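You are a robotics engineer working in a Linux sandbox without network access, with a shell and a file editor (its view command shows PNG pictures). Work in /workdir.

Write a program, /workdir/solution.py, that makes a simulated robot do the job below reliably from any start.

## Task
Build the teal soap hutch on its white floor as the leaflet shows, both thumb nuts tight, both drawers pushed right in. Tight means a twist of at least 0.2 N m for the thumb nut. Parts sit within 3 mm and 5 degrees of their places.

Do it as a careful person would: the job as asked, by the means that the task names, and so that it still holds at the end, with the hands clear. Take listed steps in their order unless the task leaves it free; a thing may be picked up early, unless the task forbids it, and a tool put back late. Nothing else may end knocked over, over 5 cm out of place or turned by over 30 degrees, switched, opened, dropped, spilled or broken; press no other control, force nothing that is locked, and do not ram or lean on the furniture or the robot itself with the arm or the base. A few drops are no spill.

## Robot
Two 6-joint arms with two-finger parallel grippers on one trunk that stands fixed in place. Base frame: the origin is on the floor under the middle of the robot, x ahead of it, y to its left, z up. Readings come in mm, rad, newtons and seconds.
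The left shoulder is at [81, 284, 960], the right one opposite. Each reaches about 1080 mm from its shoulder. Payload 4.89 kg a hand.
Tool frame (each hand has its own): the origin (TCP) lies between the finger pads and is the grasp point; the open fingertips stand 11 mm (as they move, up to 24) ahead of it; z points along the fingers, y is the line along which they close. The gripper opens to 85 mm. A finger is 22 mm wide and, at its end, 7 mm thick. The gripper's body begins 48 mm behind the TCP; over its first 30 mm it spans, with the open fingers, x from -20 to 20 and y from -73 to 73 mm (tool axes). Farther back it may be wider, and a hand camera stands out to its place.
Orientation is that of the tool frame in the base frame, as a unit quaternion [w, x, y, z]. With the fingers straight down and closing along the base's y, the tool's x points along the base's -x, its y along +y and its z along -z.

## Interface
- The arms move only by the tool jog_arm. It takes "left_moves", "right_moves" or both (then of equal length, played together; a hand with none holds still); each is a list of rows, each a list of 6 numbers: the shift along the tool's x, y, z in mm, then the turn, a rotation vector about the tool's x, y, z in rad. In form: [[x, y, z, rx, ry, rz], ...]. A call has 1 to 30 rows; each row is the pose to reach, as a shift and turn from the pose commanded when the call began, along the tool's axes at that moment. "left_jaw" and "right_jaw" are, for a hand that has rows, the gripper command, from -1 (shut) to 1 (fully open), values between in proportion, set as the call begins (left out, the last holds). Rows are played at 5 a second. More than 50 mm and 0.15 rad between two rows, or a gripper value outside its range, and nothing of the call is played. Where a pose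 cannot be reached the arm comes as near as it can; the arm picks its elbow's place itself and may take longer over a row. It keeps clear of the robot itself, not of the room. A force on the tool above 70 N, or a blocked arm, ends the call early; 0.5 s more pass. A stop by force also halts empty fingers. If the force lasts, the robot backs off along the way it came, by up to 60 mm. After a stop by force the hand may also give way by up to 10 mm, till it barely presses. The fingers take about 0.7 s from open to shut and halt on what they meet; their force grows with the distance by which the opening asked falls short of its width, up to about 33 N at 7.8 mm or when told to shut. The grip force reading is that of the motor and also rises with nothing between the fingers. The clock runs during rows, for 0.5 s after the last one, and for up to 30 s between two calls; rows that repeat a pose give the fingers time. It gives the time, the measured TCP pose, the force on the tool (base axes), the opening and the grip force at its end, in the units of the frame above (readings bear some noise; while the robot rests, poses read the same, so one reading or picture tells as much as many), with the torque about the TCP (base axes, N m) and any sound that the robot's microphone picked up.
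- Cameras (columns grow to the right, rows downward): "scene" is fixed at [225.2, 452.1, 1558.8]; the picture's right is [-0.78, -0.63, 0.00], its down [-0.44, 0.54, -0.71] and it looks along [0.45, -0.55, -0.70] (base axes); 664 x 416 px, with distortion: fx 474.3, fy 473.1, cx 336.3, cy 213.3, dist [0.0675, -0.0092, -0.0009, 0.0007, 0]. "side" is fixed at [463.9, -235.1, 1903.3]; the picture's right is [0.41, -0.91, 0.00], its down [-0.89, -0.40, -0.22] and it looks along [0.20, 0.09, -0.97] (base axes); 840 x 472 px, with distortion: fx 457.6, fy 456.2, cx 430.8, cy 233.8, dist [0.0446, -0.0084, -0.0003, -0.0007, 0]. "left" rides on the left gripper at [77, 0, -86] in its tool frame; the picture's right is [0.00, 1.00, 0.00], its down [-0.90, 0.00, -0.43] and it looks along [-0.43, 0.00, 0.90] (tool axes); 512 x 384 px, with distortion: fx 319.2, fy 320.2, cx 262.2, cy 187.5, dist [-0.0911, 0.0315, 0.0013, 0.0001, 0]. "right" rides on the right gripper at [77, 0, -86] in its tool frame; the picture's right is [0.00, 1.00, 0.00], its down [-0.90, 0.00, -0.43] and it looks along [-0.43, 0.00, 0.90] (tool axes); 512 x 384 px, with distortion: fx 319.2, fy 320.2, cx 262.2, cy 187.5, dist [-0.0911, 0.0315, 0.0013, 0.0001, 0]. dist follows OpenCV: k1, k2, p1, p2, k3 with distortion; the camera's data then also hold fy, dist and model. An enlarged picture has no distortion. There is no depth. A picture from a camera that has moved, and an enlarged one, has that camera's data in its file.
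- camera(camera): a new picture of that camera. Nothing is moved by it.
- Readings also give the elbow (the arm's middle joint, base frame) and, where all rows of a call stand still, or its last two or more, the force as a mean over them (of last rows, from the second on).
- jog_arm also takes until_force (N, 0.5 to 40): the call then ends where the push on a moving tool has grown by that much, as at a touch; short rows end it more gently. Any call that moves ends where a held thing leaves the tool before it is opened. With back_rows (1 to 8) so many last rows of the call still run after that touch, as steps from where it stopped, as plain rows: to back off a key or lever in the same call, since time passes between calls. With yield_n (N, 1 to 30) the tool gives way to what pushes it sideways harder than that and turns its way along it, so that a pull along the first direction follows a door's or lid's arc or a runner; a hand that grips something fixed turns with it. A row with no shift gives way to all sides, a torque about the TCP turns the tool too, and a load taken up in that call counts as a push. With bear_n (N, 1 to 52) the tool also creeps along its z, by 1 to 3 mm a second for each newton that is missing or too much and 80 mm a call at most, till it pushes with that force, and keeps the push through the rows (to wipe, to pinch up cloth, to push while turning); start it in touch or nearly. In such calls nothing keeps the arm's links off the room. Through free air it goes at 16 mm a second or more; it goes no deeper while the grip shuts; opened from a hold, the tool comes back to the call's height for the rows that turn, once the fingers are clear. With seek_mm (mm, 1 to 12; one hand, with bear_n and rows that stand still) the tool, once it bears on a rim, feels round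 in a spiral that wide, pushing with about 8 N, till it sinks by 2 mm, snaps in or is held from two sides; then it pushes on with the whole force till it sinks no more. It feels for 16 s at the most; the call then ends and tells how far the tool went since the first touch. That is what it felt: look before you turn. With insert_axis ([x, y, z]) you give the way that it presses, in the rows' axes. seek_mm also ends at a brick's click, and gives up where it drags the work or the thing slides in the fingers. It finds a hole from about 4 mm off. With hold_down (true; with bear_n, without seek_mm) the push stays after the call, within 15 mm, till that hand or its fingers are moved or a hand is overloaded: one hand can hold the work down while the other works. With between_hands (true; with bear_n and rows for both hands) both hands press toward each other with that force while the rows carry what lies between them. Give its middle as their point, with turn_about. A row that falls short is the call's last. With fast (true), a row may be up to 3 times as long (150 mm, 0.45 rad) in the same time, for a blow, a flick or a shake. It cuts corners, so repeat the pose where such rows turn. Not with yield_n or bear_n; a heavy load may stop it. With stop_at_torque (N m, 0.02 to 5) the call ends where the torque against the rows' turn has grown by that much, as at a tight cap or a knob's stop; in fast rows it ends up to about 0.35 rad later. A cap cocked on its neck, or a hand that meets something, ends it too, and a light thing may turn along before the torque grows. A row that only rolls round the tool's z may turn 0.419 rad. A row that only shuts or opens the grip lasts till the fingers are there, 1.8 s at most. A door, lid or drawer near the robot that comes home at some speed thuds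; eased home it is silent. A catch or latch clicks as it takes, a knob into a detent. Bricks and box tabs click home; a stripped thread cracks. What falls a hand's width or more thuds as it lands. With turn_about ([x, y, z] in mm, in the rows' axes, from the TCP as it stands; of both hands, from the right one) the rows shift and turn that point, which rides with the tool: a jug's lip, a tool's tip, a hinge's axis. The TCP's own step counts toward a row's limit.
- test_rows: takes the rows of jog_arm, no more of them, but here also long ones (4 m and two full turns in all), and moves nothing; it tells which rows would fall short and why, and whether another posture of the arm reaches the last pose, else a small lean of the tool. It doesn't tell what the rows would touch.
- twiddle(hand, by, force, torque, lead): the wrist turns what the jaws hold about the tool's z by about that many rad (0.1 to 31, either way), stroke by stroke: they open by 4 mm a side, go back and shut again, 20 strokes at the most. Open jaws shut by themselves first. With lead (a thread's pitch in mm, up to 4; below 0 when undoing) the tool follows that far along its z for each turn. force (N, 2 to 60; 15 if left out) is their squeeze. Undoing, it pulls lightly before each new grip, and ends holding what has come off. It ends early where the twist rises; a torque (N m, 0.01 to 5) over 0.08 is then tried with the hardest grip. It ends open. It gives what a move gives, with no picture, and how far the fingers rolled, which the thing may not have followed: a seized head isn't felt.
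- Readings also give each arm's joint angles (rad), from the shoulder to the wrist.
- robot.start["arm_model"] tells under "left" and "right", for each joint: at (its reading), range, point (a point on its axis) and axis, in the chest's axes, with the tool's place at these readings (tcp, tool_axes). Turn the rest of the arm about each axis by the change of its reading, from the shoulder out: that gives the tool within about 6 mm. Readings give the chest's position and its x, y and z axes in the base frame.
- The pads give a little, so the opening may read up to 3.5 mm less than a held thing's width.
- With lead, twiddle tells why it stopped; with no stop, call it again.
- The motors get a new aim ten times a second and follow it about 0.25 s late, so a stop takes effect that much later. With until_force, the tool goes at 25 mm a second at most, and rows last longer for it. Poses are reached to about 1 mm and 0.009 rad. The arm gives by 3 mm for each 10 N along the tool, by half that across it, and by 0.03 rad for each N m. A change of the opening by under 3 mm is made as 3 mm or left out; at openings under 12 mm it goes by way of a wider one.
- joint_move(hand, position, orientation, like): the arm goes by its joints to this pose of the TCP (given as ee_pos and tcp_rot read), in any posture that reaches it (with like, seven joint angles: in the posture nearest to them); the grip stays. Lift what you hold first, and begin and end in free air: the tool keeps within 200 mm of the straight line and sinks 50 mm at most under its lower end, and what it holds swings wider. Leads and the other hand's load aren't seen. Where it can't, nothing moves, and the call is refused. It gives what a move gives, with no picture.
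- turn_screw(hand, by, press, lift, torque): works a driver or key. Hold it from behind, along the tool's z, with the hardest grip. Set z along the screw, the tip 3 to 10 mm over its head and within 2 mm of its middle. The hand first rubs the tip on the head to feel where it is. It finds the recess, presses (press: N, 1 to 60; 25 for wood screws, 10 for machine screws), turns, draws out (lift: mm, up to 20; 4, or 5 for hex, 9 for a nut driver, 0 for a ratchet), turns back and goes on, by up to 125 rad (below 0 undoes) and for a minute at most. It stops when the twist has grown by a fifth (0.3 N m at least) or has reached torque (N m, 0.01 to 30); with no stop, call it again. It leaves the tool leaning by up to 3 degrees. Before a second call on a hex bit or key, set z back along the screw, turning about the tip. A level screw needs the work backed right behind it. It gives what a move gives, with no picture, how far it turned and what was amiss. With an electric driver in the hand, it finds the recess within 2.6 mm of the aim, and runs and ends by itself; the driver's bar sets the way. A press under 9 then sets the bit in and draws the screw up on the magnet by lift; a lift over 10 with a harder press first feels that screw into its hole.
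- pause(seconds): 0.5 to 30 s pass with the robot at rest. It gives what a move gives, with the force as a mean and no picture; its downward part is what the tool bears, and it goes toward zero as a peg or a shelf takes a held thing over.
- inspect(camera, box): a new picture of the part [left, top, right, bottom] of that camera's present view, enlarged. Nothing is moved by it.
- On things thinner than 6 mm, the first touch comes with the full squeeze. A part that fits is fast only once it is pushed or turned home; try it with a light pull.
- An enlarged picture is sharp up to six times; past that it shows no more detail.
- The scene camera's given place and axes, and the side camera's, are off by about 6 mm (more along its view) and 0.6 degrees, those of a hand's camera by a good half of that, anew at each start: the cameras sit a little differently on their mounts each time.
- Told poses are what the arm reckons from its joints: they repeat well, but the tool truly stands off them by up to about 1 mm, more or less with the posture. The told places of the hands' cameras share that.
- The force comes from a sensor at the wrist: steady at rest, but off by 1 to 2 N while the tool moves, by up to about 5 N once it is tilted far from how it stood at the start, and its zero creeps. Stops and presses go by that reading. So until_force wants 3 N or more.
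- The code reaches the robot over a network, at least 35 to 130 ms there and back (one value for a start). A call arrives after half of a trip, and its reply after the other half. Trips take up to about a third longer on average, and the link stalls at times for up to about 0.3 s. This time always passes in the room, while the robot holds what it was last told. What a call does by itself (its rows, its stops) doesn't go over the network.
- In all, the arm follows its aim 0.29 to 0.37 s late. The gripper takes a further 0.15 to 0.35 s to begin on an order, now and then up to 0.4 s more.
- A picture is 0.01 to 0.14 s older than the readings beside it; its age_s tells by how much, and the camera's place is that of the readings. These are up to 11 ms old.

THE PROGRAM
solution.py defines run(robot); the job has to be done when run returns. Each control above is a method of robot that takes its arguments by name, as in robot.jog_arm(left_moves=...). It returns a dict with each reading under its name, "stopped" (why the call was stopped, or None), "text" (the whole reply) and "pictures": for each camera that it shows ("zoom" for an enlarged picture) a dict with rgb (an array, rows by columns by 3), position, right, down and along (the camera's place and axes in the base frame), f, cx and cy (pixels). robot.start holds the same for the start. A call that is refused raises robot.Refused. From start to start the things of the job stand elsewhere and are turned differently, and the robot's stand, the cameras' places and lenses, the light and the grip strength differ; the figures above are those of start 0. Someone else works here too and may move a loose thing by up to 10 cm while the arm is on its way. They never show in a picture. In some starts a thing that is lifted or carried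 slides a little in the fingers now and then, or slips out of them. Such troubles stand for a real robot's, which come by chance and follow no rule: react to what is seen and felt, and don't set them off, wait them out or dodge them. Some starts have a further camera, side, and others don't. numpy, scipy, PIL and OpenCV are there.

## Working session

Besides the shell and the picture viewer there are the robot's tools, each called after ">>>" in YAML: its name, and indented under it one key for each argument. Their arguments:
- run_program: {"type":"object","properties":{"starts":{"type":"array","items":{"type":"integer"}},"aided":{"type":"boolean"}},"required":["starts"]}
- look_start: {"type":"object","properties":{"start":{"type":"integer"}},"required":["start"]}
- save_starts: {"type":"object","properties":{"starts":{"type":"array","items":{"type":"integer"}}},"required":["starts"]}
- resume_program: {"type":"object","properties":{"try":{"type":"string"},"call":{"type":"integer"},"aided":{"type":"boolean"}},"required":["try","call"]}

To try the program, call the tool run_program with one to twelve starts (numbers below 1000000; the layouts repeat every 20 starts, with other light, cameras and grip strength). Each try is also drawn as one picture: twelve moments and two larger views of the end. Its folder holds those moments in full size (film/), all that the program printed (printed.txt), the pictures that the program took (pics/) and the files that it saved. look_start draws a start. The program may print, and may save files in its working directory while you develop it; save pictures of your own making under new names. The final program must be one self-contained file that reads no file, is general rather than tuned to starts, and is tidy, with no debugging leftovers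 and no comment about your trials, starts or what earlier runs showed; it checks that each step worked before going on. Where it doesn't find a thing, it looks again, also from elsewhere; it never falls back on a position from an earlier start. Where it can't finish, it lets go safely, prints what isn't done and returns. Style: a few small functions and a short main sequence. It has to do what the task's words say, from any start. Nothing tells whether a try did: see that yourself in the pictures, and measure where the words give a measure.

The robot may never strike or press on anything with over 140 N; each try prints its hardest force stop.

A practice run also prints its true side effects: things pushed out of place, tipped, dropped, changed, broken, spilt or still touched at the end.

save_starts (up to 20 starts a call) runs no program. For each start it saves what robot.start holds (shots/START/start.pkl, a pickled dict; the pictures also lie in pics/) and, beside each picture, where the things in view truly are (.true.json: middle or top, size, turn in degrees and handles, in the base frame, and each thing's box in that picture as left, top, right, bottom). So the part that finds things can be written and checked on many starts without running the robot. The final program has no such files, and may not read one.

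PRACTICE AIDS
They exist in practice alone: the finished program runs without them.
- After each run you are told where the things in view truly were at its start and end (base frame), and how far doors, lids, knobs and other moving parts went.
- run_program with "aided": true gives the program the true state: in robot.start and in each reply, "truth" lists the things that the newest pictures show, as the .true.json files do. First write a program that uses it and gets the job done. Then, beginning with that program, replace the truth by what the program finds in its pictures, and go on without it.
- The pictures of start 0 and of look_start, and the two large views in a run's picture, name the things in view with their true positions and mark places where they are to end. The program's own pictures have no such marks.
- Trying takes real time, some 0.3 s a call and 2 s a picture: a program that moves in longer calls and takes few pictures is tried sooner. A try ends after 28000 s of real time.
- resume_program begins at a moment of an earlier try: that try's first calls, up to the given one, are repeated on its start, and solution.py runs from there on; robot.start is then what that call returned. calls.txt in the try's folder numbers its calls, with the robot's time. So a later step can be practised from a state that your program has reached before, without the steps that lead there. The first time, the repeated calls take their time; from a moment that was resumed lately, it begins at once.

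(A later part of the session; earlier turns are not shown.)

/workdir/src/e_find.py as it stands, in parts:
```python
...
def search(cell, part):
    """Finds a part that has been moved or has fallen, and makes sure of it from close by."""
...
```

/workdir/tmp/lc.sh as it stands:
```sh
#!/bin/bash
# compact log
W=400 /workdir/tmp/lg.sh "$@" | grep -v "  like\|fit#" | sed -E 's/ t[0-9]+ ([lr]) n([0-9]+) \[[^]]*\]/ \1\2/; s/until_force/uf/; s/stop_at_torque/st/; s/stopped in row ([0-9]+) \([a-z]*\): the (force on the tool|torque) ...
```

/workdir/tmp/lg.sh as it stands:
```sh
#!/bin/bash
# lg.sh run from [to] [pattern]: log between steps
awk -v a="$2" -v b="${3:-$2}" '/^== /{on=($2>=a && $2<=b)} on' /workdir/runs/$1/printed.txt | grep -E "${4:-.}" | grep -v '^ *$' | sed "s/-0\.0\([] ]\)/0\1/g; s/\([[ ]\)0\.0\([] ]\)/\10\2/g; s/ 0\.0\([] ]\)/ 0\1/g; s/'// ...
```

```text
                                                                                                                                                                                                                                                                                                                                                                                                                                                                                                                                                                                                                                                                                                                                                                                                                                                                                                                                                                                                                                                                                                                                                                                                                                                                                                                                                                                                                                                                                                                                                                            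                                                                                                                                                                                                                                                                                                                                                                                                                                                                                                                                                                                                                                                                                                         
0#49:0.3 1#73:0.2 2#97:0.2 3#154:0.2 4#178:0.7 5#202:0.8 6#231:1.0 7#263:1.2 8#290:1.6 9#315:1.8 FAILED #704   File "solution.py", line 1479, in screw_on
    raise Failure("the thumb nut does not get tight")
<run_path>.Failure: the thumb nut does not get tight
 | LOST#104, search dowel#105 real 3473s

start 74: the program ran to its end; ended at 1407 s after 659 calls; force stops 0; side effects: none; picture: runs/025_start74/film.png
truly, at the start (base frame, mm): hutch dowel middle [650.0, 129.0, 762.0], turned -90.0 degrees; hutch dowel middle [650.0, 93.0, 762.0], turned -90.0 degrees; hutch dowel middle [650.0, 57.0, 762.0], turned -90.0 degrees; hutch dowel middle [650.0, 21.0, 762.0], turned -90.0 degrees; left cheek middle [830.0, 66.0, 840.0], turned -90.0 degrees; right cheek middle [830.0, 4.0, 840.0], turned -90.0 degrees; back panel middle [835.0, 135.0, 826.0], turned 0.0 degrees; divided shelf middle [911.0, -592.0, 761.0], turned -92.0 degrees; token drawer middle [723.0, -526.0, 765.0], turned -86.0 degrees; token drawer middle [715.0, -721.0, 765.0], turned 178.0 degrees;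 gallery rod middle [845.0, -65.0, 769.0], turned 0.0 degrees; hutch roof middle [702.0, -262.0, 761.0], turned -91.0 degrees; thumb nut middle [631.0, -71.0, 748.0], turned 160.0 degrees; thumb nut middle [716.0, 65.0, 748.0], turned -179.0 degrees; hutch floor middle [850.0, -280.0, 755.0], turned -90.0 degrees
truly, at the end (base frame, mm): hutch dowel middle [796.0, -144.0, 763.0], turned -52.0 degrees; hutch dowel middle [891.0, -145.0, 763.0], turned -173.0 degrees; hutch dowel middle [794.0, -414.0, 764.0], turned -55.0 degrees; hutch dowel middle [889.0, -415.0, 763.0], turned -82.0 degrees; left cheek middle [852.0, -149.0, 853.0], turned -90.0 degrees; right cheek middle [849.0, -410.0, 853.0], turned -91.0 degrees; back panel middle [924.0, -280.0, 839.0], turned 89.0 degrees; divided shelf middle [842.0, -279.0, 839.0], turned -91.0 degrees; token drawer middle [723.0, -526.0, 765.0], turned -86.0 degrees; token drawer middle [715.0, -721.0, 765.0], turned 178.0 degrees; gallery rod middle [790.0, -278.0, 850.0], turned 89.0 degrees; hutch roof middle [898.0, -280.0, 944.0], turned -91.0 degrees; thumb nut middle [884.0, -415.0, 946.0], turned 19.0 degrees; thumb nut middle [716.0, 65.0, 748.0], turned -179.0 degrees
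                                                                                                                                                                                                                                                                                                                                                                                                                                                                                                                                                                                                                                                                                                                                                                                                                                                                                                                                                                                                                                                                                                                                                                                                                                                                                                                                                                                                                                                                                                                                                                                                                                                                                                                                                                                                                                                                                                                                                                                                                                                                                                                                                                                                                                                                                                               
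0#49:0.2 1#74:0.2 2#98:0.4 3#127:0.2 4#151:0.6 5#175:1.4 6#199:0.6 7#230:1.7 8#257:1.5 9#281:1.3 FAILED #656   File "solution.py", line 1479, in screw_on
    raise Failure("the thumb nut does not get tight")
<run_path>.Failure: the thumb nut does not get tight
 |  real 3064s

start 76: the program ran to its end; ended at 242 s after 86 calls; force stops 0; side effects: none; picture: runs/025_start76/film.png
truly, at the start (base frame, mm): hutch dowel middle [700.0, 329.0, 762.0], turned -90.0 degrees; hutch dowel middle [700.0, 293.0, 762.0], turned -90.0 degrees; hutch dowel middle [700.0, 257.0, 762.0], turned -90.0 degrees; hutch dowel middle [700.0, 221.0, 762.0], turned -90.0 degrees; left cheek middle [880.0, 266.0, 840.0], turned -90.0 degrees; right cheek middle [880.0, 204.0, 840.0], turned -90.0 degrees; back panel middle [885.0, 335.0, 826.0], turned 0.0 degrees; divided shelf middle [1002.0, -438.0, 761.0], turned -89.0 degrees; token drawer middle [803.0, -336.0, 765.0], turned -79.0 degrees; token drawer middle [778.0, -539.0, 765.0], turned 127.0 degrees; gallery rod middle [895.0, 135.0, 769.0], turned 0.0 degrees; hutch roof middle [731.0, -72.0, 761.0], turned -93.0 degrees; thumb nut middle [672.0, 120.0, 748.0], turned -77.0 degrees; thumb nut middle [753.0, 241.0, 748.0], turned -121.0 degrees
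truly, at the end (base frame, mm): hutch dowel middle [700.0, 329.0, 762.0], turned -90.0 degrees; hutch dowel middle [700.0, 293.0, 762.0], turned -90.0 degrees; hutch dowel middle [664.0, 259.0, 744.0], turned -90.0 degrees; hutch dowel middle [940.0, -215.0, 762.0], turned -165.0 degrees; left cheek middle [880.0, 266.0, 840.0], turned -90.0 degrees; right cheek middle [880.0, 204.0, 840.0], turned -90.0 degrees; back panel middle [885.0, 335.0, 826.0], turned 0.0 degrees; divided shelf middle [1002.0, -438.0, 761.0], turned -89.0 degrees; token drawer middle [803.0, -336.0, 765.0], turned -79.0 degrees; token drawer middle [778.0, -539.0, 765.0], turned 127.0 degrees; gallery rod middle [895.0, 135.0, 769.0], turned 0.0 degrees; hutch roof middle [731.0, -72.0, 761.0], turned -93.0 degrees; thumb nut middle [672.0, 120.0, 748.0], turned -77.0 degrees; thumb nut middle [753.0, 241.0, 748.0], turned -121.0 degrees
                                                                                                                                                                                                                                                                                                                                                                                                                                                                                                                                                                                                                                                                                                                                                                                                                                                                                                                                                                                                                                                                                                                                                                                                                                                                                                                                                                                                                                                                                                                             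                                                                                                                                                                                                                                                                                                                                                                                                                                                                                                                                                                                                                                                                                                                                                                                                                                                                 
0#26:0.2 FAILED #80   File "solution.py", line 1524, in handle
    raise Failure(f"the {part.name} does not get to its place")
<run_path>.Failure: the dowel does not get to its place
 |  real 707s

start 77: the program ran to its end; ended at 1387 s after 558 calls; force stops 0; side effects: none; picture: runs/025_start77/film.png
truly, at the start (base frame, mm): hutch dowel middle [700.0, 329.0, 762.0], turned -90.0 degrees; hutch dowel middle [700.0, 293.0, 762.0], turned -90.0 degrees; hutch dowel middle [700.0, 257.0, 762.0], turned -90.0 degrees; hutch dowel middle [700.0, 221.0, 762.0], turned -90.0 degrees; left cheek middle [880.0, 266.0, 840.0], turned -90.0 degrees; right cheek middle [880.0, 204.0, 840.0], turned -90.0 degrees; back panel middle [885.0, 335.0, 826.0], turned 0.0 degrees; divided shelf middle [969.0, -429.0, 761.0], turned -90.0 degrees; token drawer middle [767.0, -309.0, 765.0], turned -90.0 degrees; token drawer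 middle [763.0, -544.0, 765.0], turned -45.0 degrees; gallery rod middle [895.0, 135.0, 769.0], turned 0.0 degrees; hutch roof middle [706.0, -70.0, 761.0], turned -91.0 degrees; thumb nut middle [706.0, 144.0, 748.0], turned -61.0 degrees; thumb nut middle [740.0, 270.0, 748.0], turned -136.0 degrees; hutch floor middle [900.0, -80.0, 755.0], turned -90.0 degrees
truly, at the end (base frame, mm): hutch dowel middle [845.0, 55.0, 762.0], turned -105.0 degrees; hutch dowel middle [940.0, 55.0, 762.0], turned 166.0 degrees; hutch dowel middle [845.0, -215.0, 763.0], turned -84.0 degrees; hutch dowel middle [940.0, -215.0, 763.0], turned -37.0 degrees; left cheek middle [900.0, 51.0, 853.0], turned -90.0 degrees; right cheek middle [900.0, -211.0, 853.0], turned -90.0 degrees; back panel middle [974.0, -80.0, 839.0], turned -90.0 degrees; divided shelf middle [892.0, -80.0, 839.0], turned -90.0 degrees; token drawer middle [885.0, -15.0, 783.0], turned -90.0 degrees; token drawer middle [886.0, -145.0, 783.0], turned -90.0 degrees; gallery rod middle [839.0, -82.0, 850.0], turned -90.0 degrees; hutch roof middle [947.0, -80.0, 944.0], turned -90.0 degrees; thumb nut middle [935.0, -214.0, 946.0], turned -115.0 degrees; thumb nut middle [935.0, 55.0, 946.0], turned -143.0 degrees
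                                                                                                                                                                                                                                                                                                                                                                                                                                                                                                                                                                                                                                                                                                                                                                                                                                                                                                                                                                                                                                                                                                                                                                                                                                                                                                                                                                                                                                                                                                                                                                                                                                                                                                                                                                                                                                                                                                                                                                                                                                                                                                                                                                                                                                                                                                                                                                                                                                
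0#26:0.6 1#49:0.3 2#73:0.5 3#98:0.3 4#122:0.9 5#147:0.7 6#171:0.4 7#200:1.6 8#228:1.8 9#251:1.2 10#277:0.0 11#383:0.0 12#500:0.0 13#528:0.0 end #556 |  real 3035s

start 78: the program ran to its end; ended at 1616 s after 615 calls; force stops 0; side effects: none; picture: runs/025_start78/film.png
truly, at the start (base frame, mm): hutch dowel middle [700.0, 279.0, 762.0], turned -90.0 degrees; hutch dowel middle [700.0, 243.0, 762.0], turned -90.0 degrees; hutch dowel middle [700.0, 207.0, 762.0], turned -90.0 degrees; hutch dowel middle [700.0, 171.0, 762.0], turned -90.0 degrees; left cheek middle [880.0, 216.0, 840.0], turned -90.0 degrees; right cheek middle [880.0, 154.0, 840.0], turned -90.0 degrees; back panel middle [885.0, 285.0, 826.0], turned 0.0 degrees; divided shelf middle [975.0, -457.0, 761.0], turned 88.0 degrees; token drawer middle [758.0, -385.0, 765.0], turned -85.0 degrees; token drawer middle [771.0, -574.0, 765.0], turned 20.0 degrees; gallery rod middle [895.0, 85.0, 769.0], turned 0.0 degrees; hutch roof middle [728.0, -143.0, 761.0], turned -102.0 degrees; thumb nut middle [738.0, 50.0, 748.0], turned 155.0 degrees; thumb nut middle [751.0, 131.0, 748.0], turned 67.0 degrees
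truly, at the end (base frame, mm): hutch dowel middle [846.0, 5.0, 762.0], turned -122.0 degrees; hutch dowel middle [941.0, 5.0, 762.0], turned -146.0 degrees; hutch dowel middle [846.0, -264.0, 764.0], turned -81.0 degrees; hutch dowel middle [941.0, -264.0, 763.0], turned -129.0 degrees; left cheek middle [901.0, 1.0, 853.0], turned -90.0 degrees; right cheek middle [901.0, -260.0, 853.0], turned -90.0 degrees; back panel middle [975.0, -130.0, 839.0], turned -90.0 degrees; divided shelf middle [895.0, -129.0, 839.0], turned -90.0 degrees; token drawer middle [886.0, -64.0, 783.0], turned -90.0 degrees; token drawer middle [887.0, -195.0, 783.0], turned -90.0 degrees; gallery rod middle [841.0, -131.0, 850.0], turned 90.0 degrees; hutch roof middle [948.0, -130.0, 944.0], turned -90.0 degrees; thumb nut middle [936.0, -264.0, 946.0], turned -159.0 degrees; thumb nut middle [936.0, 5.0, 946.0], turned 37.0 degrees
                                                                                                                                                                                                                                                                                                                                                                                                                                                                                                                                                                                                                                                                                                                                                                                                                                                                                                                                                                                                                                                                                                                                                                                                                                                                                                                                                                                                                                                                                                                             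                                                                                                                                                                                                                                                                                                                                                                                                                                                                                                                                                                                                                                                                                                                                                                                                                                                                                                   
0#26:0.2 1#49:0.4 2#73:0.4 3#97:0.2 4#121:1.0 5#146:0.3 6#170:2.8 7#199:0.9 8#228:1.0 9#254:1.4 10#278:0.0 11#381:0.0 12#556:0.0 13#585:0.0 end #613 |  real 3438s
```

```bash
cd /workdir; for s in 62 65 67 69 72 74 77 78; do echo "== $s"; grep -E "twist|^== 1[01]|plan thumb" runs/025_start$s/printed.txt | sed 's/  twist //; s/== //; s/ thumb nut//' | tr '\n' ' ' | cut -c1-1500; echo; done
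```

```text
== 62
10 from call 277  plan: right cost 6.3 pt [0 0 4] tilt 40 lean 0 5.4s 0.07 0.1 0.06 -0.01 0.0 0.07 0.05 0.07 0.09 0.05 0.09 0.03 0.08 0.04 0.06 -0.04 0.12 0.04 0.18 0.41 11 from call 390  plan: left cost 6.8 pt [0 0 4] tilt 40 lean 0 2.3s 0.02 0.07 -0.01 0.08 -0.04 -0.0 0.03 0.07 0.05 0.02 0.02 0.09 -0.0 0.06 0.02 0.03 0.01 0.02 0.38 

== 65
10 from call 300  plan: right cost 6.0 pt [0 0 4] tilt 0 lean 0 3.5s 0.04 0.02 0.01 0.02 0.02 0.02 0.02 0.03 0.07 0.02 0.01 0.05 0.02 0.03 0.02 0.03 0.04 -0.02 0.54 11 from call 404  plan: right cost 6.6 pt [0 0 4] tilt 40 lean 0 3.1s 0.04 0.1 0.06 0.06 0.04 0.02 0.02 -0.0 0.04 0.03 0.03 0.03 0.03 0.08 0.05 0.03 0.05 0.04 0.34 

== 67
10 from call 300  plan: right cost 6.1 pt [0 0 4] tilt 0 lean 0 4.2s 0.03 0.01 0.02 0.03 0.01 0.03 0.01 0.04 0.03 0.02 0.03 0.03 0.03 0.03 0.04 0.04 0.03 0.13 0.46 11 from call 403  plan: right cost 6.5 pt [0 0 4] tilt 40 lean 0 3.4s  plan: right cost 6.5 pt [0 0 4] tilt 40 lean 0 3.0s  plan: right cost 7.8 pt [0 0 4] tilt 40 lean 0 2.3s  plan: right cost 7.4 pt [0 0 4] tilt 30 lean 0 3.5s 0.04 0.01 0.08 0.01 0.06 0.02 0.06 0.04 0.07 0.03 -0.01 0.02 0.06 0.03 0.0 0.02 0.05 0.02 0.46 

== 69
10 from call 302  plan: right cost 6.3 pt [0 0 4] tilt 40 lean 0 3.6s -0.03 0.08 0.1 0.1 0.03 0.0 0.04 0.04 0.07 0.06 0.06 -0.01 0.0 0.01 -0.01 0.03 0.01 0.01 0.3 11 from call 400  plan: left cost 7.2 pt [0 0 4] tilt 40 lean 0 2.3s -0.0 0.04 0.0 0.02 0.03 0.0 0.02 -0.0 0.01 0.03 0.07 0.07 0.02 0.01 0.03 0.04 0.06 0.02 0.0 0.03 -0.0 0.03 0.02 0.04 0.34 

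== 72
10 from call 339  plan: right cost 6.4 pt [0 0 4] tilt 40 lean 0 2.6s 0.05 0.02 0.0 0.07 0.02 0.07 -0.04 0.08 0.05 -0.03 0.03 0.08 -0.02 -0.06 0.04 0.03 0.04 0.01 0.19 0.18 0.08 0.15 0.25 0.11 0.21 0.14 0.15 0.15 0.17 0.17 0.16 0.28 0.26 0.19 0.19 0.25 0.2 0.07 0.18 0.07 0.13 0.1 

== 74
10 from call 306  plan: right cost 5.9 pt [0 0 4] tilt 0 lean 0 6.9s 0.03 0.05 0.03 0.03 0.05 0.03 0.02 0.03 0.03 0.03 0.02 0.02 0.04 0.02 0.03 0.04 0.05 0.07 0.27 0.21 0.17 0.17 0.19 0.09 0.17 -0.0 0.11 0.17 0.14 0.18 0.07 0.06 0.07 0.18 0.17 0.15 0.18 0.22 0.16 0.2 0.2 0.2 

== 77
10 from call 277  plan: right cost 6.5 pt [0 0 4] tilt 40 lean 0 3.8s 0.01 0.05 0.02 0.06 0.06 -0.08 0.11 0.05 0.06 0.04 0.03 -0.02 0.01 -0.01 0.01 0.04 0.1 0.09 0.58 11 from call 383  plan: left cost 7.7 pt [0 0 4] tilt 40 lean 0 1.6s 0.07 0.04 -0.01 0.05 -0.01 0.01 0.07 0.04 -0.01 0.02 0.05 0.08 0.07 0.07 0.07 0.04 0.07 0.05 0.11 0.06 0.08 -0.0 0.06 0.31 

== 78
10 from call 278  plan: right cost 6.5 pt [0 0 4] tilt 40 lean 0 2.6s 0.03 0.02 0.06 0.01 0.06 0.01 0.06 0.03 0.09 0.0 -0.02 0.02 0.02 0.07 0.02 0.01 0.02 0.15 0.46 11 from call 381  plan: left cost 8.8 pt [0 0 4] tilt 40 lean 0 2.0s -0.01 0.03 0.03 0.09 -0.03 0.02 0.01 0.01 0.05 0.02 0.04 0.07 0.03 0.02 0.08 0.05 0.05 0.0 0.03 0.07 0.04 0.03 0.04 -0.01 0.07 0.01 0.01 -0.0 0.03 0.1 -0.01 0.04 0.03 0.11 0.04 0.08 0.52 
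```

```bash
cd /workdir; W=170 tmp/lc.sh 025_start74 10 10 | awk 'NR<=28 || (NR>=95 && NR<=175)'
```

```text
== 10 nut from call 306
plan nut: right cost 5.9 pt [0 0 4] tilt 0 lean 0 6.9s
#307 l26 {jaw: 1.0} -> [430.4 470.8 1159.8] F[0 0 -1.1] T[0.00 -0.03 0.00] o85.0
#308 r30 {jaw: -0.04} -> [649.5 -79.9 956.4] F[0.4 -0.1 1.0] T[-0.01 0.05 -0.01] o41.1
#309 r7 {jaw: -0.04} -> [629.9 -70.1 837.4] F[-0.1 0 1.0] T[-0.01 -0.01 -0.01] o41.1
#311 r1  -> [629.7 -70.3 815.4] F[0.2 0.4 1.0] T[-0.09 0.02 0.00] o41.1
#312 r10 {uf: 8} -> [629.6 -70.0 767.6] F[-0.3 0.1 1.2] T[-0.05 -0.04 0.01] o41.1
#313 r3 {jaw: -1.0} -> [629.7 -70.0 767.7] F[-0.1 0 1.5] T[-0.02 -0.01 0.01] o25.2
#314 r3  -> [629.4 -69.8 797.0] F[-0.4 0 -0.7] T[-0.03 -0.04 -0.01] o25.2
#315 r23  -> [867.2 -415.8 1009.5] F[0 0.3 0] T[-0.05 -0.01 0.01] o25.2
#316 l28 {jaw: 1.0} -> [807.3 -154.5 1132.4] F[-3.0 -1.6 1.8] T[0.29 -0.38 0.29] o85.0
meas#318 nut held err [-2.4 -0.2 -0.5] rel [0.3 -0.5 -0.5] tilt 0 yaw 67.0 [-18.9 -1.4 44.1 0 -0.1 -0.1]
#319 r5  -> [885.6 -414.8 982.0] F[-0.3 0.1 0.1] T[-0.04 -0.05 0.01] o25.2
#322 l7 {jaw: 1.0} -> [693.6 -223.3 1119.2] F[-3.0 -1.3 1.2] T[0.19 -0.27 0.27] o85.0
meas#323 nut held err [-3.1 -0.2 -0.2] rel [-0.4 -0.5 -0.2] tilt 0 yaw 67.0 [-0.7 -0.4 16.4 0 -0.2 -0.1]
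#324 r1 {uf: 7} -> [885.6 -414.9 981.8] F[-0.8 0.5 0.1] T[-0.09 -0.11 -0.01] o25.2
#325 r8 {uf: 7} -> [886.1 -414.6 971.6] F[-1.2 0.3 -0.1] T[-0.05 -0.06 -0.01] o25.2
#326 r7 {uf: 4} -> [886.1 -414.6 971.6] F[-0.1 0.3 1.4] T[-0.06 -0.04 -0.01] o25.2 STOP5
meas#328 nut held err [-2.7 -0.1 0.7] rel [0 -0.3 0.6] tilt 0 yaw 67.0 [-0.2 -0.3 6.2 0 -0.2 -0.1]
#329 r3 {jaw: -1.0} -> [886.1 -414.6 971.6] F[-0.2 0.2 1.1] T[-0.05 -0.04 0.00] o25.2
#330 r15 {st: 0.3} -> [882.4 -418.9 971.6] F[4.8 1.3 3.4] T[-0.03 0.07 0.01] o25.2
#331 r3 {jaw: -0.04} -> [883.1 -419.2 971.2] F[-0.1 0.6 0.2] T[-0.10 -0.01 0.00] o40.8
twist 0.03
#332 r16  -> [886.3 -414.5 965.0] F[-0.4 0.6 0.5] T[-0.09 -0.05 0.00] o40.8
#333 r3 {jaw: -1.0} -> [886.3 -414.6 965.2] F[-0.3 -0.1 0.8] T[-0.07 -0.06 0.00] o26.9
#334 r15 {st: 0.3} -> [881.9 -418.8 964.9] F[2.9 0.8 0.9] T[-0.03 -0.03 0.03] o26.9
#335 r3 {jaw: -0.04} -> [880.9 -419.0 965.1] F[-0.1 0.4 0.9] T[-0.07 -0.01 -0.01] o40.8
twist 0.05
#389 r3 {jaw: -1.0} -> [886.3 -414.0 965.3] F[-0.1 -0.3 1.0] T[-0.02 -0.05 0.00] o25.2
#390 r30 {st: 0.3} -> [881.7 -418.7 964.9] F[2.4 0.3 0.7] T[-0.05 0.02 0.02] o25.2
#391 r3 {jaw: -0.04} -> [881.4 -419.0 965.2] F[-0.3 0.3 0.8] T[-0.04 -0.03 -0.01] o40.8
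twist 0.04
#392 r16  -> [886.5 -414.6 965.0] F[-0.3 -0.3 0.7] T[0.02 -0.04 -0.01] o40.8
#393 r3 {jaw: -1.0} -> [886.5 -414.5 965.0] F[-0.2 0.1 0.7] T[-0.01 -0.04 0.01] o26.9
#394 r30 {st: 0.3} -> [881.5 -418.5 965.1] F[2.1 0.5 0.8] T[0.01 0.00 0.03] o26.9
#395 r3 {jaw: -0.04} -> [881.5 -418.6 965.4] F[-0.1 0.1 0.6] T[-0.02 -0.01 -0.01] o41.1
twist 0.05
#396 r16  -> [886.8 -414.4 965.6] F[-0.5 0 0.7] T[-0.02 -0.07 -0.01] o41.1
#397 r3 {jaw: -1.0} -> [886.9 -414.5 965.7] F[0 -0.4 1.3] T[-0.05 -0.04 0.00] o26.9
#398 r30 {st: 0.3} -> [882.0 -418.5 965.3] F[-0.3 0.3 0.9] T[-0.04 -0.02 0.06] o26.9
#399 r3 {jaw: -0.04} -> [882.0 -418.5 965.2] F[0 0.3 0.6] T[-0.06 0.00 -0.01] o41.1
twist 0.07
#400 r16  -> [886.9 -414.0 965.3] F[-0.5 -0.2 0.8] T[0.01 -0.07 -0.01] o41.1
#401 r3 {jaw: -1.0} -> [886.9 -414.5 965.4] F[-0.3 -1.0 0.6] T[0.01 -0.06 0.00] o25.2
#402 r30 {st: 0.3} -> [887.0 -415.8 965.4] F[-0.3 0.1 1.0] T[-0.05 -0.02 -0.28] o25.2 STOP6
#403 r3  -> [887.0 -415.9 965.4] F[-0.1 -0.5 0.8] T[-0.03 -0.01 0.28] o25.2
#404 r3  -> [887.0 -416.1 965.4] F[-0.5 -0.7 0.9] T[-0.04 -0.06 0.30] o25.2
#405 r3  -> [887.0 -416.2 965.4] F[-0.5 -0.8 1.0] T[0.00 -0.05 0.31] o25.2
#406 r3  -> [886.9 -416.5 965.3] F[-0.8 -1.1 0.3] T[0.01 -0.10 0.34] o25.2
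#407 r3  -> [886.9 -416.7 965.3] F[-0.8 -0.6 0.5] T[-0.06 -0.08 0.31] o25.7
#408 r3  -> [886.8 -416.8 965.3] F[-1.0 -0.4 1.0] T[-0.10 -0.11 0.28] o26.0
#409 r3  -> [886.2 -416.9 965.2] F[-1.3 -0.3 0.9] T[-0.04 -0.09 0.27] o26.4
#410 r3  -> [886.2 -417.0 965.2] F[-0.7 -0.4 0.9] T[-0.05 -0.05 0.26] o26.4
#411 r3 {jaw: -0.04} -> [886.2 -417.0 965.2] F[-0.3 0.4 0.8] T[-0.06 -0.04 -0.01] o40.8
twist 0.27
#412 r6  -> [886.5 -414.2 965.1] F[-0.8 0 0.1] T[-0.02 -0.11 -0.02] o40.8
#413 r3 {jaw: -1.0} -> [886.5 -414.6 965.1] F[-0.6 -2.1 1.4] T[0.00 -0.05 -0.05] o26.9
#414 r30 {st: 0.3} -> [886.2 -416.3 965.3] F[0.3 0.6 1.1] T[-0.09 -0.05 0.05] o25.2 STOP10
#415 r3  -> [886.2 -416.4 965.3] F[-0.5 -0.1 0.9] T[-0.08 -0.02 0.32] o25.7
#416 r3  -> [886.1 -416.5 965.3] F[-0.8 -0.4 0.5] T[-0.03 -0.07 0.27] o26.0
#417 r3  -> [886.1 -416.6 965.3] F[-0.8 -0.4 0.5] T[-0.07 -0.06 0.27] o26.4
#418 r3  -> [886.0 -416.7 965.2] F[-0.5 -0.3 0.9] T[-0.05 -0.01 0.24] o26.4
#419 r3  -> [885.9 -416.8 965.2] F[-0.2 -0.1 0.9] T[-0.07 0.01 0.24] o26.9
#420 r3  -> [885.9 -416.9 965.4] F[-0.7 -0.1 0.5] T[-0.07 -0.05 0.23] o26.9
#421 r3  -> [885.5 -417.1 965.4] F[-0.6 -0.2 0.5] T[0.01 -0.14 0.15] o27.2
#422 r3  -> [885.4 -417.2 965.3] F[-1.2 -0.1 0.6] T[-0.07 -0.11 0.20] o27.2
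#423 r3 {jaw: -0.04} -> [885.4 -417.2 965.4] F[-1.0 0.2 0.7] T[-0.04 -0.12 -0.01] o41.7
twist 0.21
#424 r8  -> [885.8 -413.9 965.2] F[-0.8 0.5 0.2] T[-0.09 -0.09 -0.02] o41.7
#425 r3 {jaw: -1.0} -> [886.0 -414.2 965.4] F[-0.5 0.6 0.3] T[0.03 -0.10 -0.05] o26.9
#426 r30 {st: 0.3} -> [885.9 -416.6 965.4] F[-0.4 1.2 1.1] T[-0.07 -0.13 0.04] o25.2 STOP11
#427 r3  -> [885.9 -416.7 965.4] F[-0.6 0 1.2] T[-0.08 -0.04 0.31] o25.7
#428 r3  -> [885.9 -416.8 965.4] F[-0.8 -0.1 0.6] T[-0.08 -0.07 0.29] o26.0
#429 r3  -> [885.8 -416.9 965.4] F[-1.3 -0.8 0.7] T[-0.01 -0.12 0.26] o26.4
#430 r3  -> [885.7 -417.1 965.3] F[-0.7 0 0.4] T[-0.08 -0.05 0.25] o26.4
#431 r3  -> [885.7 -416.9 965.2] F[-0.6 0.1 0.7] T[-0.08 -0.04 0.24] o26.9
#432 r3  -> [885.6 -417.0 965.2] F[-1.0 0.1 0.7] T[-0.10 -0.09 0.26] o26.9
#433 r3  -> [885.6 -417.1 965.2] F[-1.0 -0.3 1.2] T[-0.04 -0.08 0.21] o27.2
#434 r3  -> [885.1 -417.2 965.3] F[-0.7 0.3 0.6] T[-0.03 -0.11 0.16] o27.2
#435 r3 {jaw: -0.04} -> [885.1 -417.2 965.3] F[-0.5 0.4 0.6] T[-0.07 -0.08 -0.01] o41.7
twist 0.17
#436 r8  -> [886.1 -413.6 965.9] F[-0.6 -0.1 0.5] T[0.00 -0.08 -0.01] o41.7
#437 r3 {jaw: -1.0} -> [886.4 -414.2 966.0] F[0.3 -0.2 1.2] T[0.02 -0.13 0.00] o26.9
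#438 r30 {st: 0.3} -> [886.3 -416.5 965.9] F[0.1 0.4 0.4] T[-0.05 -0.11 0.04] o25.7 STOP11
#439 r3  -> [886.2 -416.5 965.8] F[-0.8 -0.4 1.1] T[-0.05 -0.07 0.33] o26.0
#440 r3  -> [886.2 -416.7 965.8] F[-0.8 -0.4 0.3] T[-0.04 -0.07 0.29] o26.0
#441 r3  -> [886.1 -416.8 965.8] F[-0.7 0.2 0.5] T[-0.08 -0.08 0.24] o26.4
#442 r3  -> [886.0 -416.9 965.8] F[-0.7 -0.4 0.7] T[-0.04 -0.05 0.23] o26.9
#443 r3  -> [885.9 -417.0 965.7] F[-0.6 0.3 0.6] T[-0.12 -0.05 0.22] o26.9
#444 r3  -> [885.6 -417.3 965.5] F[-0.7 0.3 0.7] T[-0.09 -0.06 0.20] o26.9
#445 r3  -> [885.1 -417.4 965.5] F[1.7 1.4 0.7] T[-0.02 -0.05 0.17] o27.2
#446 r3  -> [885.0 -417.4 965.4] F[-0.2 0.3 0.6] T[-0.07 -0.03 0.17] o27.2
#447 r3 {jaw: -0.04} -> [885.0 -417.4 965.4] F[-0.3 0.2 0.5] T[-0.04 -0.04 0.00] o41.7
twist 0.17
#448 r8  -> [885.6 -413.8 964.7] F[-0.3 -0.3 0.3] T[0.03 -0.04 -0.01] o41.7
#449 r3 {jaw: -1.0} -> [885.7 -414.2 964.9] F[-0.7 -1.2 0.5] T[-0.04 -0.04 -0.03] o26.4
#450 r30 {st: 0.3} -> [886.1 -417.2 965.3] F[0.6 1.2 1.0] T[-0.12 -0.05 0.01] o25.2 STOP11
#451 r3  -> [886.0 -417.2 965.3] F[-0.6 0.3 0.3] T[-0.10 -0.04 0.31] o25.7
#452 r3  -> [886.0 -417.3 965.3] F[-0.4 0 0.7] T[-0.08 -0.03 0.31] o26.0
#453 r3  -> [885.9 -417.5 965.3] F[-1.0 0.2 0.2] T[-0.14 -0.08 0.27] o26.0
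#454 r3  -> [885.9 -417.6 965.2] F[-0.8 -0.3 0.2] T[-0.08 -0.05 0.26] o26.4
#455 r3  -> [885.4 -417.4 965.1] F[1.9 1.2 1.1] T[0.00 -0.11 0.23] o26.9
#456 r3  -> [885.5 -417.8 965.1] F[-1.2 2.9 0.7] T[-0.06 -0.06 0.21] o26.9
#457 r3  -> [885.3 -418.0 965.1] F[-0.4 -0.1 0.9] T[-0.07 -0.11 0.19] o26.9
#458 r3  -> [884.7 -417.9 964.9] F[1.6 1.9 0.8] T[0.00 -0.05 0.16] o27.2
#459 r3 {jaw: -0.04} -> [884.7 -417.9 965.0] F[-0.2 0.1 0.9] T[-0.04 -0.03 -0.02] o41.7
twist 0.19
#460 r8  -> [885.7 -414.5 965.0] F[-0.8 0.5 0.6] T[-0.09 -0.11 0.00] o41.7
#461 r3 {jaw: -1.0} -> [885.8 -414.8 965.1] F[0.3 -0.4 0.5] T[-0.22 -0.05 0.07] o26.4
```

```bash
cd /workdir; cat > tmp/tw.py <<'EOF'
import re,sys,numpy as np
for s in sys.argv[1:]:
    on=False; seq=[]; out=[]
    for l in open(f'/workdir/runs/{s}/printed.txt'):
        if l.startswith('== '): on=l.split()[1] in('10','11'); 
        if not on: continue
        if l.startswith('== '): print(s,l.strip())
        m=re.search(r'#(\d+) t\d+ . n(\d+) .*-> \[(.*?)\] F\[(.*?)\] T\[(.*?)\] o([\d.]+) g(\d+)(.*)',l)
        if m:
            p,F,T=(np.array(m.group(k).split(),float) for k in (3,4,5)); 
            if 'jaw\': -1.0' in l: seq=[]
            seq.append((T[2],F,p,float(m.group(6)),int(m.group(7)),'stopped' in l))
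        if 'twist' in l and any(x[5] for x in seq):
            print('  g',seq[0][4],'o',seq[0][3],' '.join(f'{x[0]:.2f}{"S" if x[5] else ""}' for x in seq),'->',l.split()[-1])
EOF
python tmp/tw.py 025_start{62,65,67,69,72,74,77,78} | cut -c1-140 | awk '/^025/{n=0} n++<9'
```

```text
025_start62 == 10 thumb nut from call 277
  g 32 o 26.9 0.05 0.01S 0.43 0.39 0.38 0.31 0.30 0.21 0.26 0.25 0.07 -> 0.18
  g 32 o 27.2 -0.01 -0.19S 0.37 0.40 0.50 0.09 -> 0.41
025_start62 == 11 thumb nut from call 390
  g 32 o 25.2 -0.04 -0.20S 0.26 0.27 0.33 0.37 0.43 0.05 -> 0.38
025_start65 == 10 thumb nut from call 300
  g 34 o 25.3 0.00 -0.31S 0.25 0.32 0.36 0.39 0.44 0.53 -0.01 -> 0.54
025_start65 == 11 thumb nut from call 404
  g 34 o 26.9 0.04 0.07S 0.18 0.14 0.17 0.18 0.15 0.15 0.16 0.18 0.15 -> 0.03
  g 34 o 26.9 0.08 0.13S 0.10 0.16 0.18 0.16 0.15 0.14 0.16 0.21 0.18 -> 0.03
  g 34 o 26.9 0.11 0.04S 0.26 0.26 0.29 0.32 0.36 0.42 0.47 0.48 0.14 -> 0.34
025_start67 == 10 thumb nut from call 300
  g 41 o 26.9 0.00 -0.27S 0.27 0.35 0.34 0.40 0.48 0.02 -> 0.46
025_start67 == 11 thumb nut from call 403
  g 41 o 27.3 -0.04 -0.29S 0.23 0.24 0.35 0.30 0.44 -0.02 -> 0.46
025_start69 == 10 thumb nut from call 302
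  g 28 o 26.7 -0.04 -0.17S 0.44 0.14 -> 0.3
025_start69 == 11 thumb nut from call 400
  g 29 o 25.1 0.07 -0.30S 0.15 0.27 0.19 0.36 0.26 0.32 0.26 0.21 -0.13 -> 0.34
025_start72 == 10 thumb nut from call 339
  g 22 o 26.6 0.12 -0.20S 0.33 0.40 0.38 0.32 0.28 0.26 0.22 0.24 0.06 -> 0.19
  g 22 o 25.9 0.17 0.17S 0.31 0.29 0.20 0.24 0.23 0.22 0.21 0.18 0.00 -> 0.18
  g 22 o 25.5 0.18 0.07S 0.37 0.33 0.32 0.23 0.24 0.21 0.23 0.18 0.03 -> 0.15
  g 22 o 25.2 0.18 0.09S 0.44 0.40 0.39 0.28 0.36 0.34 0.29 0.33 0.09 -> 0.25
  g 22 o 25.2 0.21 0.07S 0.31 0.27 0.27 0.24 0.29 0.25 0.22 0.26 0.05 -> 0.21
  g 22 o 25.2 0.12 0.21S 0.37 0.41 0.34 0.31 0.39 0.29 0.26 0.25 0.12 -> 0.14
  g 21 o 25.5 0.06 0.20S 0.42 0.36 0.33 0.34 0.29 0.28 0.30 0.19 0.04 -> 0.15
  g 22 o 25.5 0.00 0.17S 0.39 0.36 0.30 0.30 0.32 0.33 0.26 0.18 0.05 -> 0.15
025_start74 == 10 thumb nut from call 306
  g 22 o 25.2 0.00 -0.28S 0.28 0.30 0.31 0.34 0.31 0.28 0.27 0.26 -0.01 -> 0.27
  g 22 o 26.9 -0.05 0.05S 0.32 0.27 0.27 0.24 0.24 0.23 0.15 0.20 -0.01 -> 0.21
  g 22 o 26.9 -0.05 0.04S 0.31 0.29 0.26 0.25 0.24 0.26 0.21 0.16 -0.01 -> 0.17
  g 22 o 26.9 0.00 0.04S 0.33 0.29 0.24 0.23 0.22 0.20 0.17 0.17 0.00 -> 0.17
  g 21 o 26.4 -0.03 0.01S 0.31 0.31 0.27 0.26 0.23 0.21 0.19 0.16 -0.02 -> 0.19
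  g 22 o 26.4 0.07 -0.05S 0.27 0.21 0.21 0.20 0.18 0.14 0.13 0.07 -0.02 -> 0.09
  g 22 o 26.4 0.05 0.03S 0.32 0.28 0.27 0.24 0.23 0.21 0.23 0.15 -0.01 -> 0.17
  g 22 o 26.0 0.09 0.03S 0.28 0.27 0.24 0.22 0.20 0.20 0.14 0.08 -0.02 -> 0.11
025_start77 == 10 thumb nut from call 277
  g 41 o 25.3 -0.05 -0.30S 0.10 0.22 0.19 0.27 0.27 0.30 0.32 0.52 -0.05 -> 0.58
025_start77 == 11 thumb nut from call 383
025_start78 == 10 thumb nut from call 278
  g 41 o 25.2 0.05 -0.20S 0.30 0.30 0.30 0.32 0.37 0.50 0.05 -> 0.46
025_start78 == 11 thumb nut from call 381
  g 41 o 25.2 0.01 -0.29S 0.27 0.27 0.32 0.33 0.46 -0.05 -> 0.52
```

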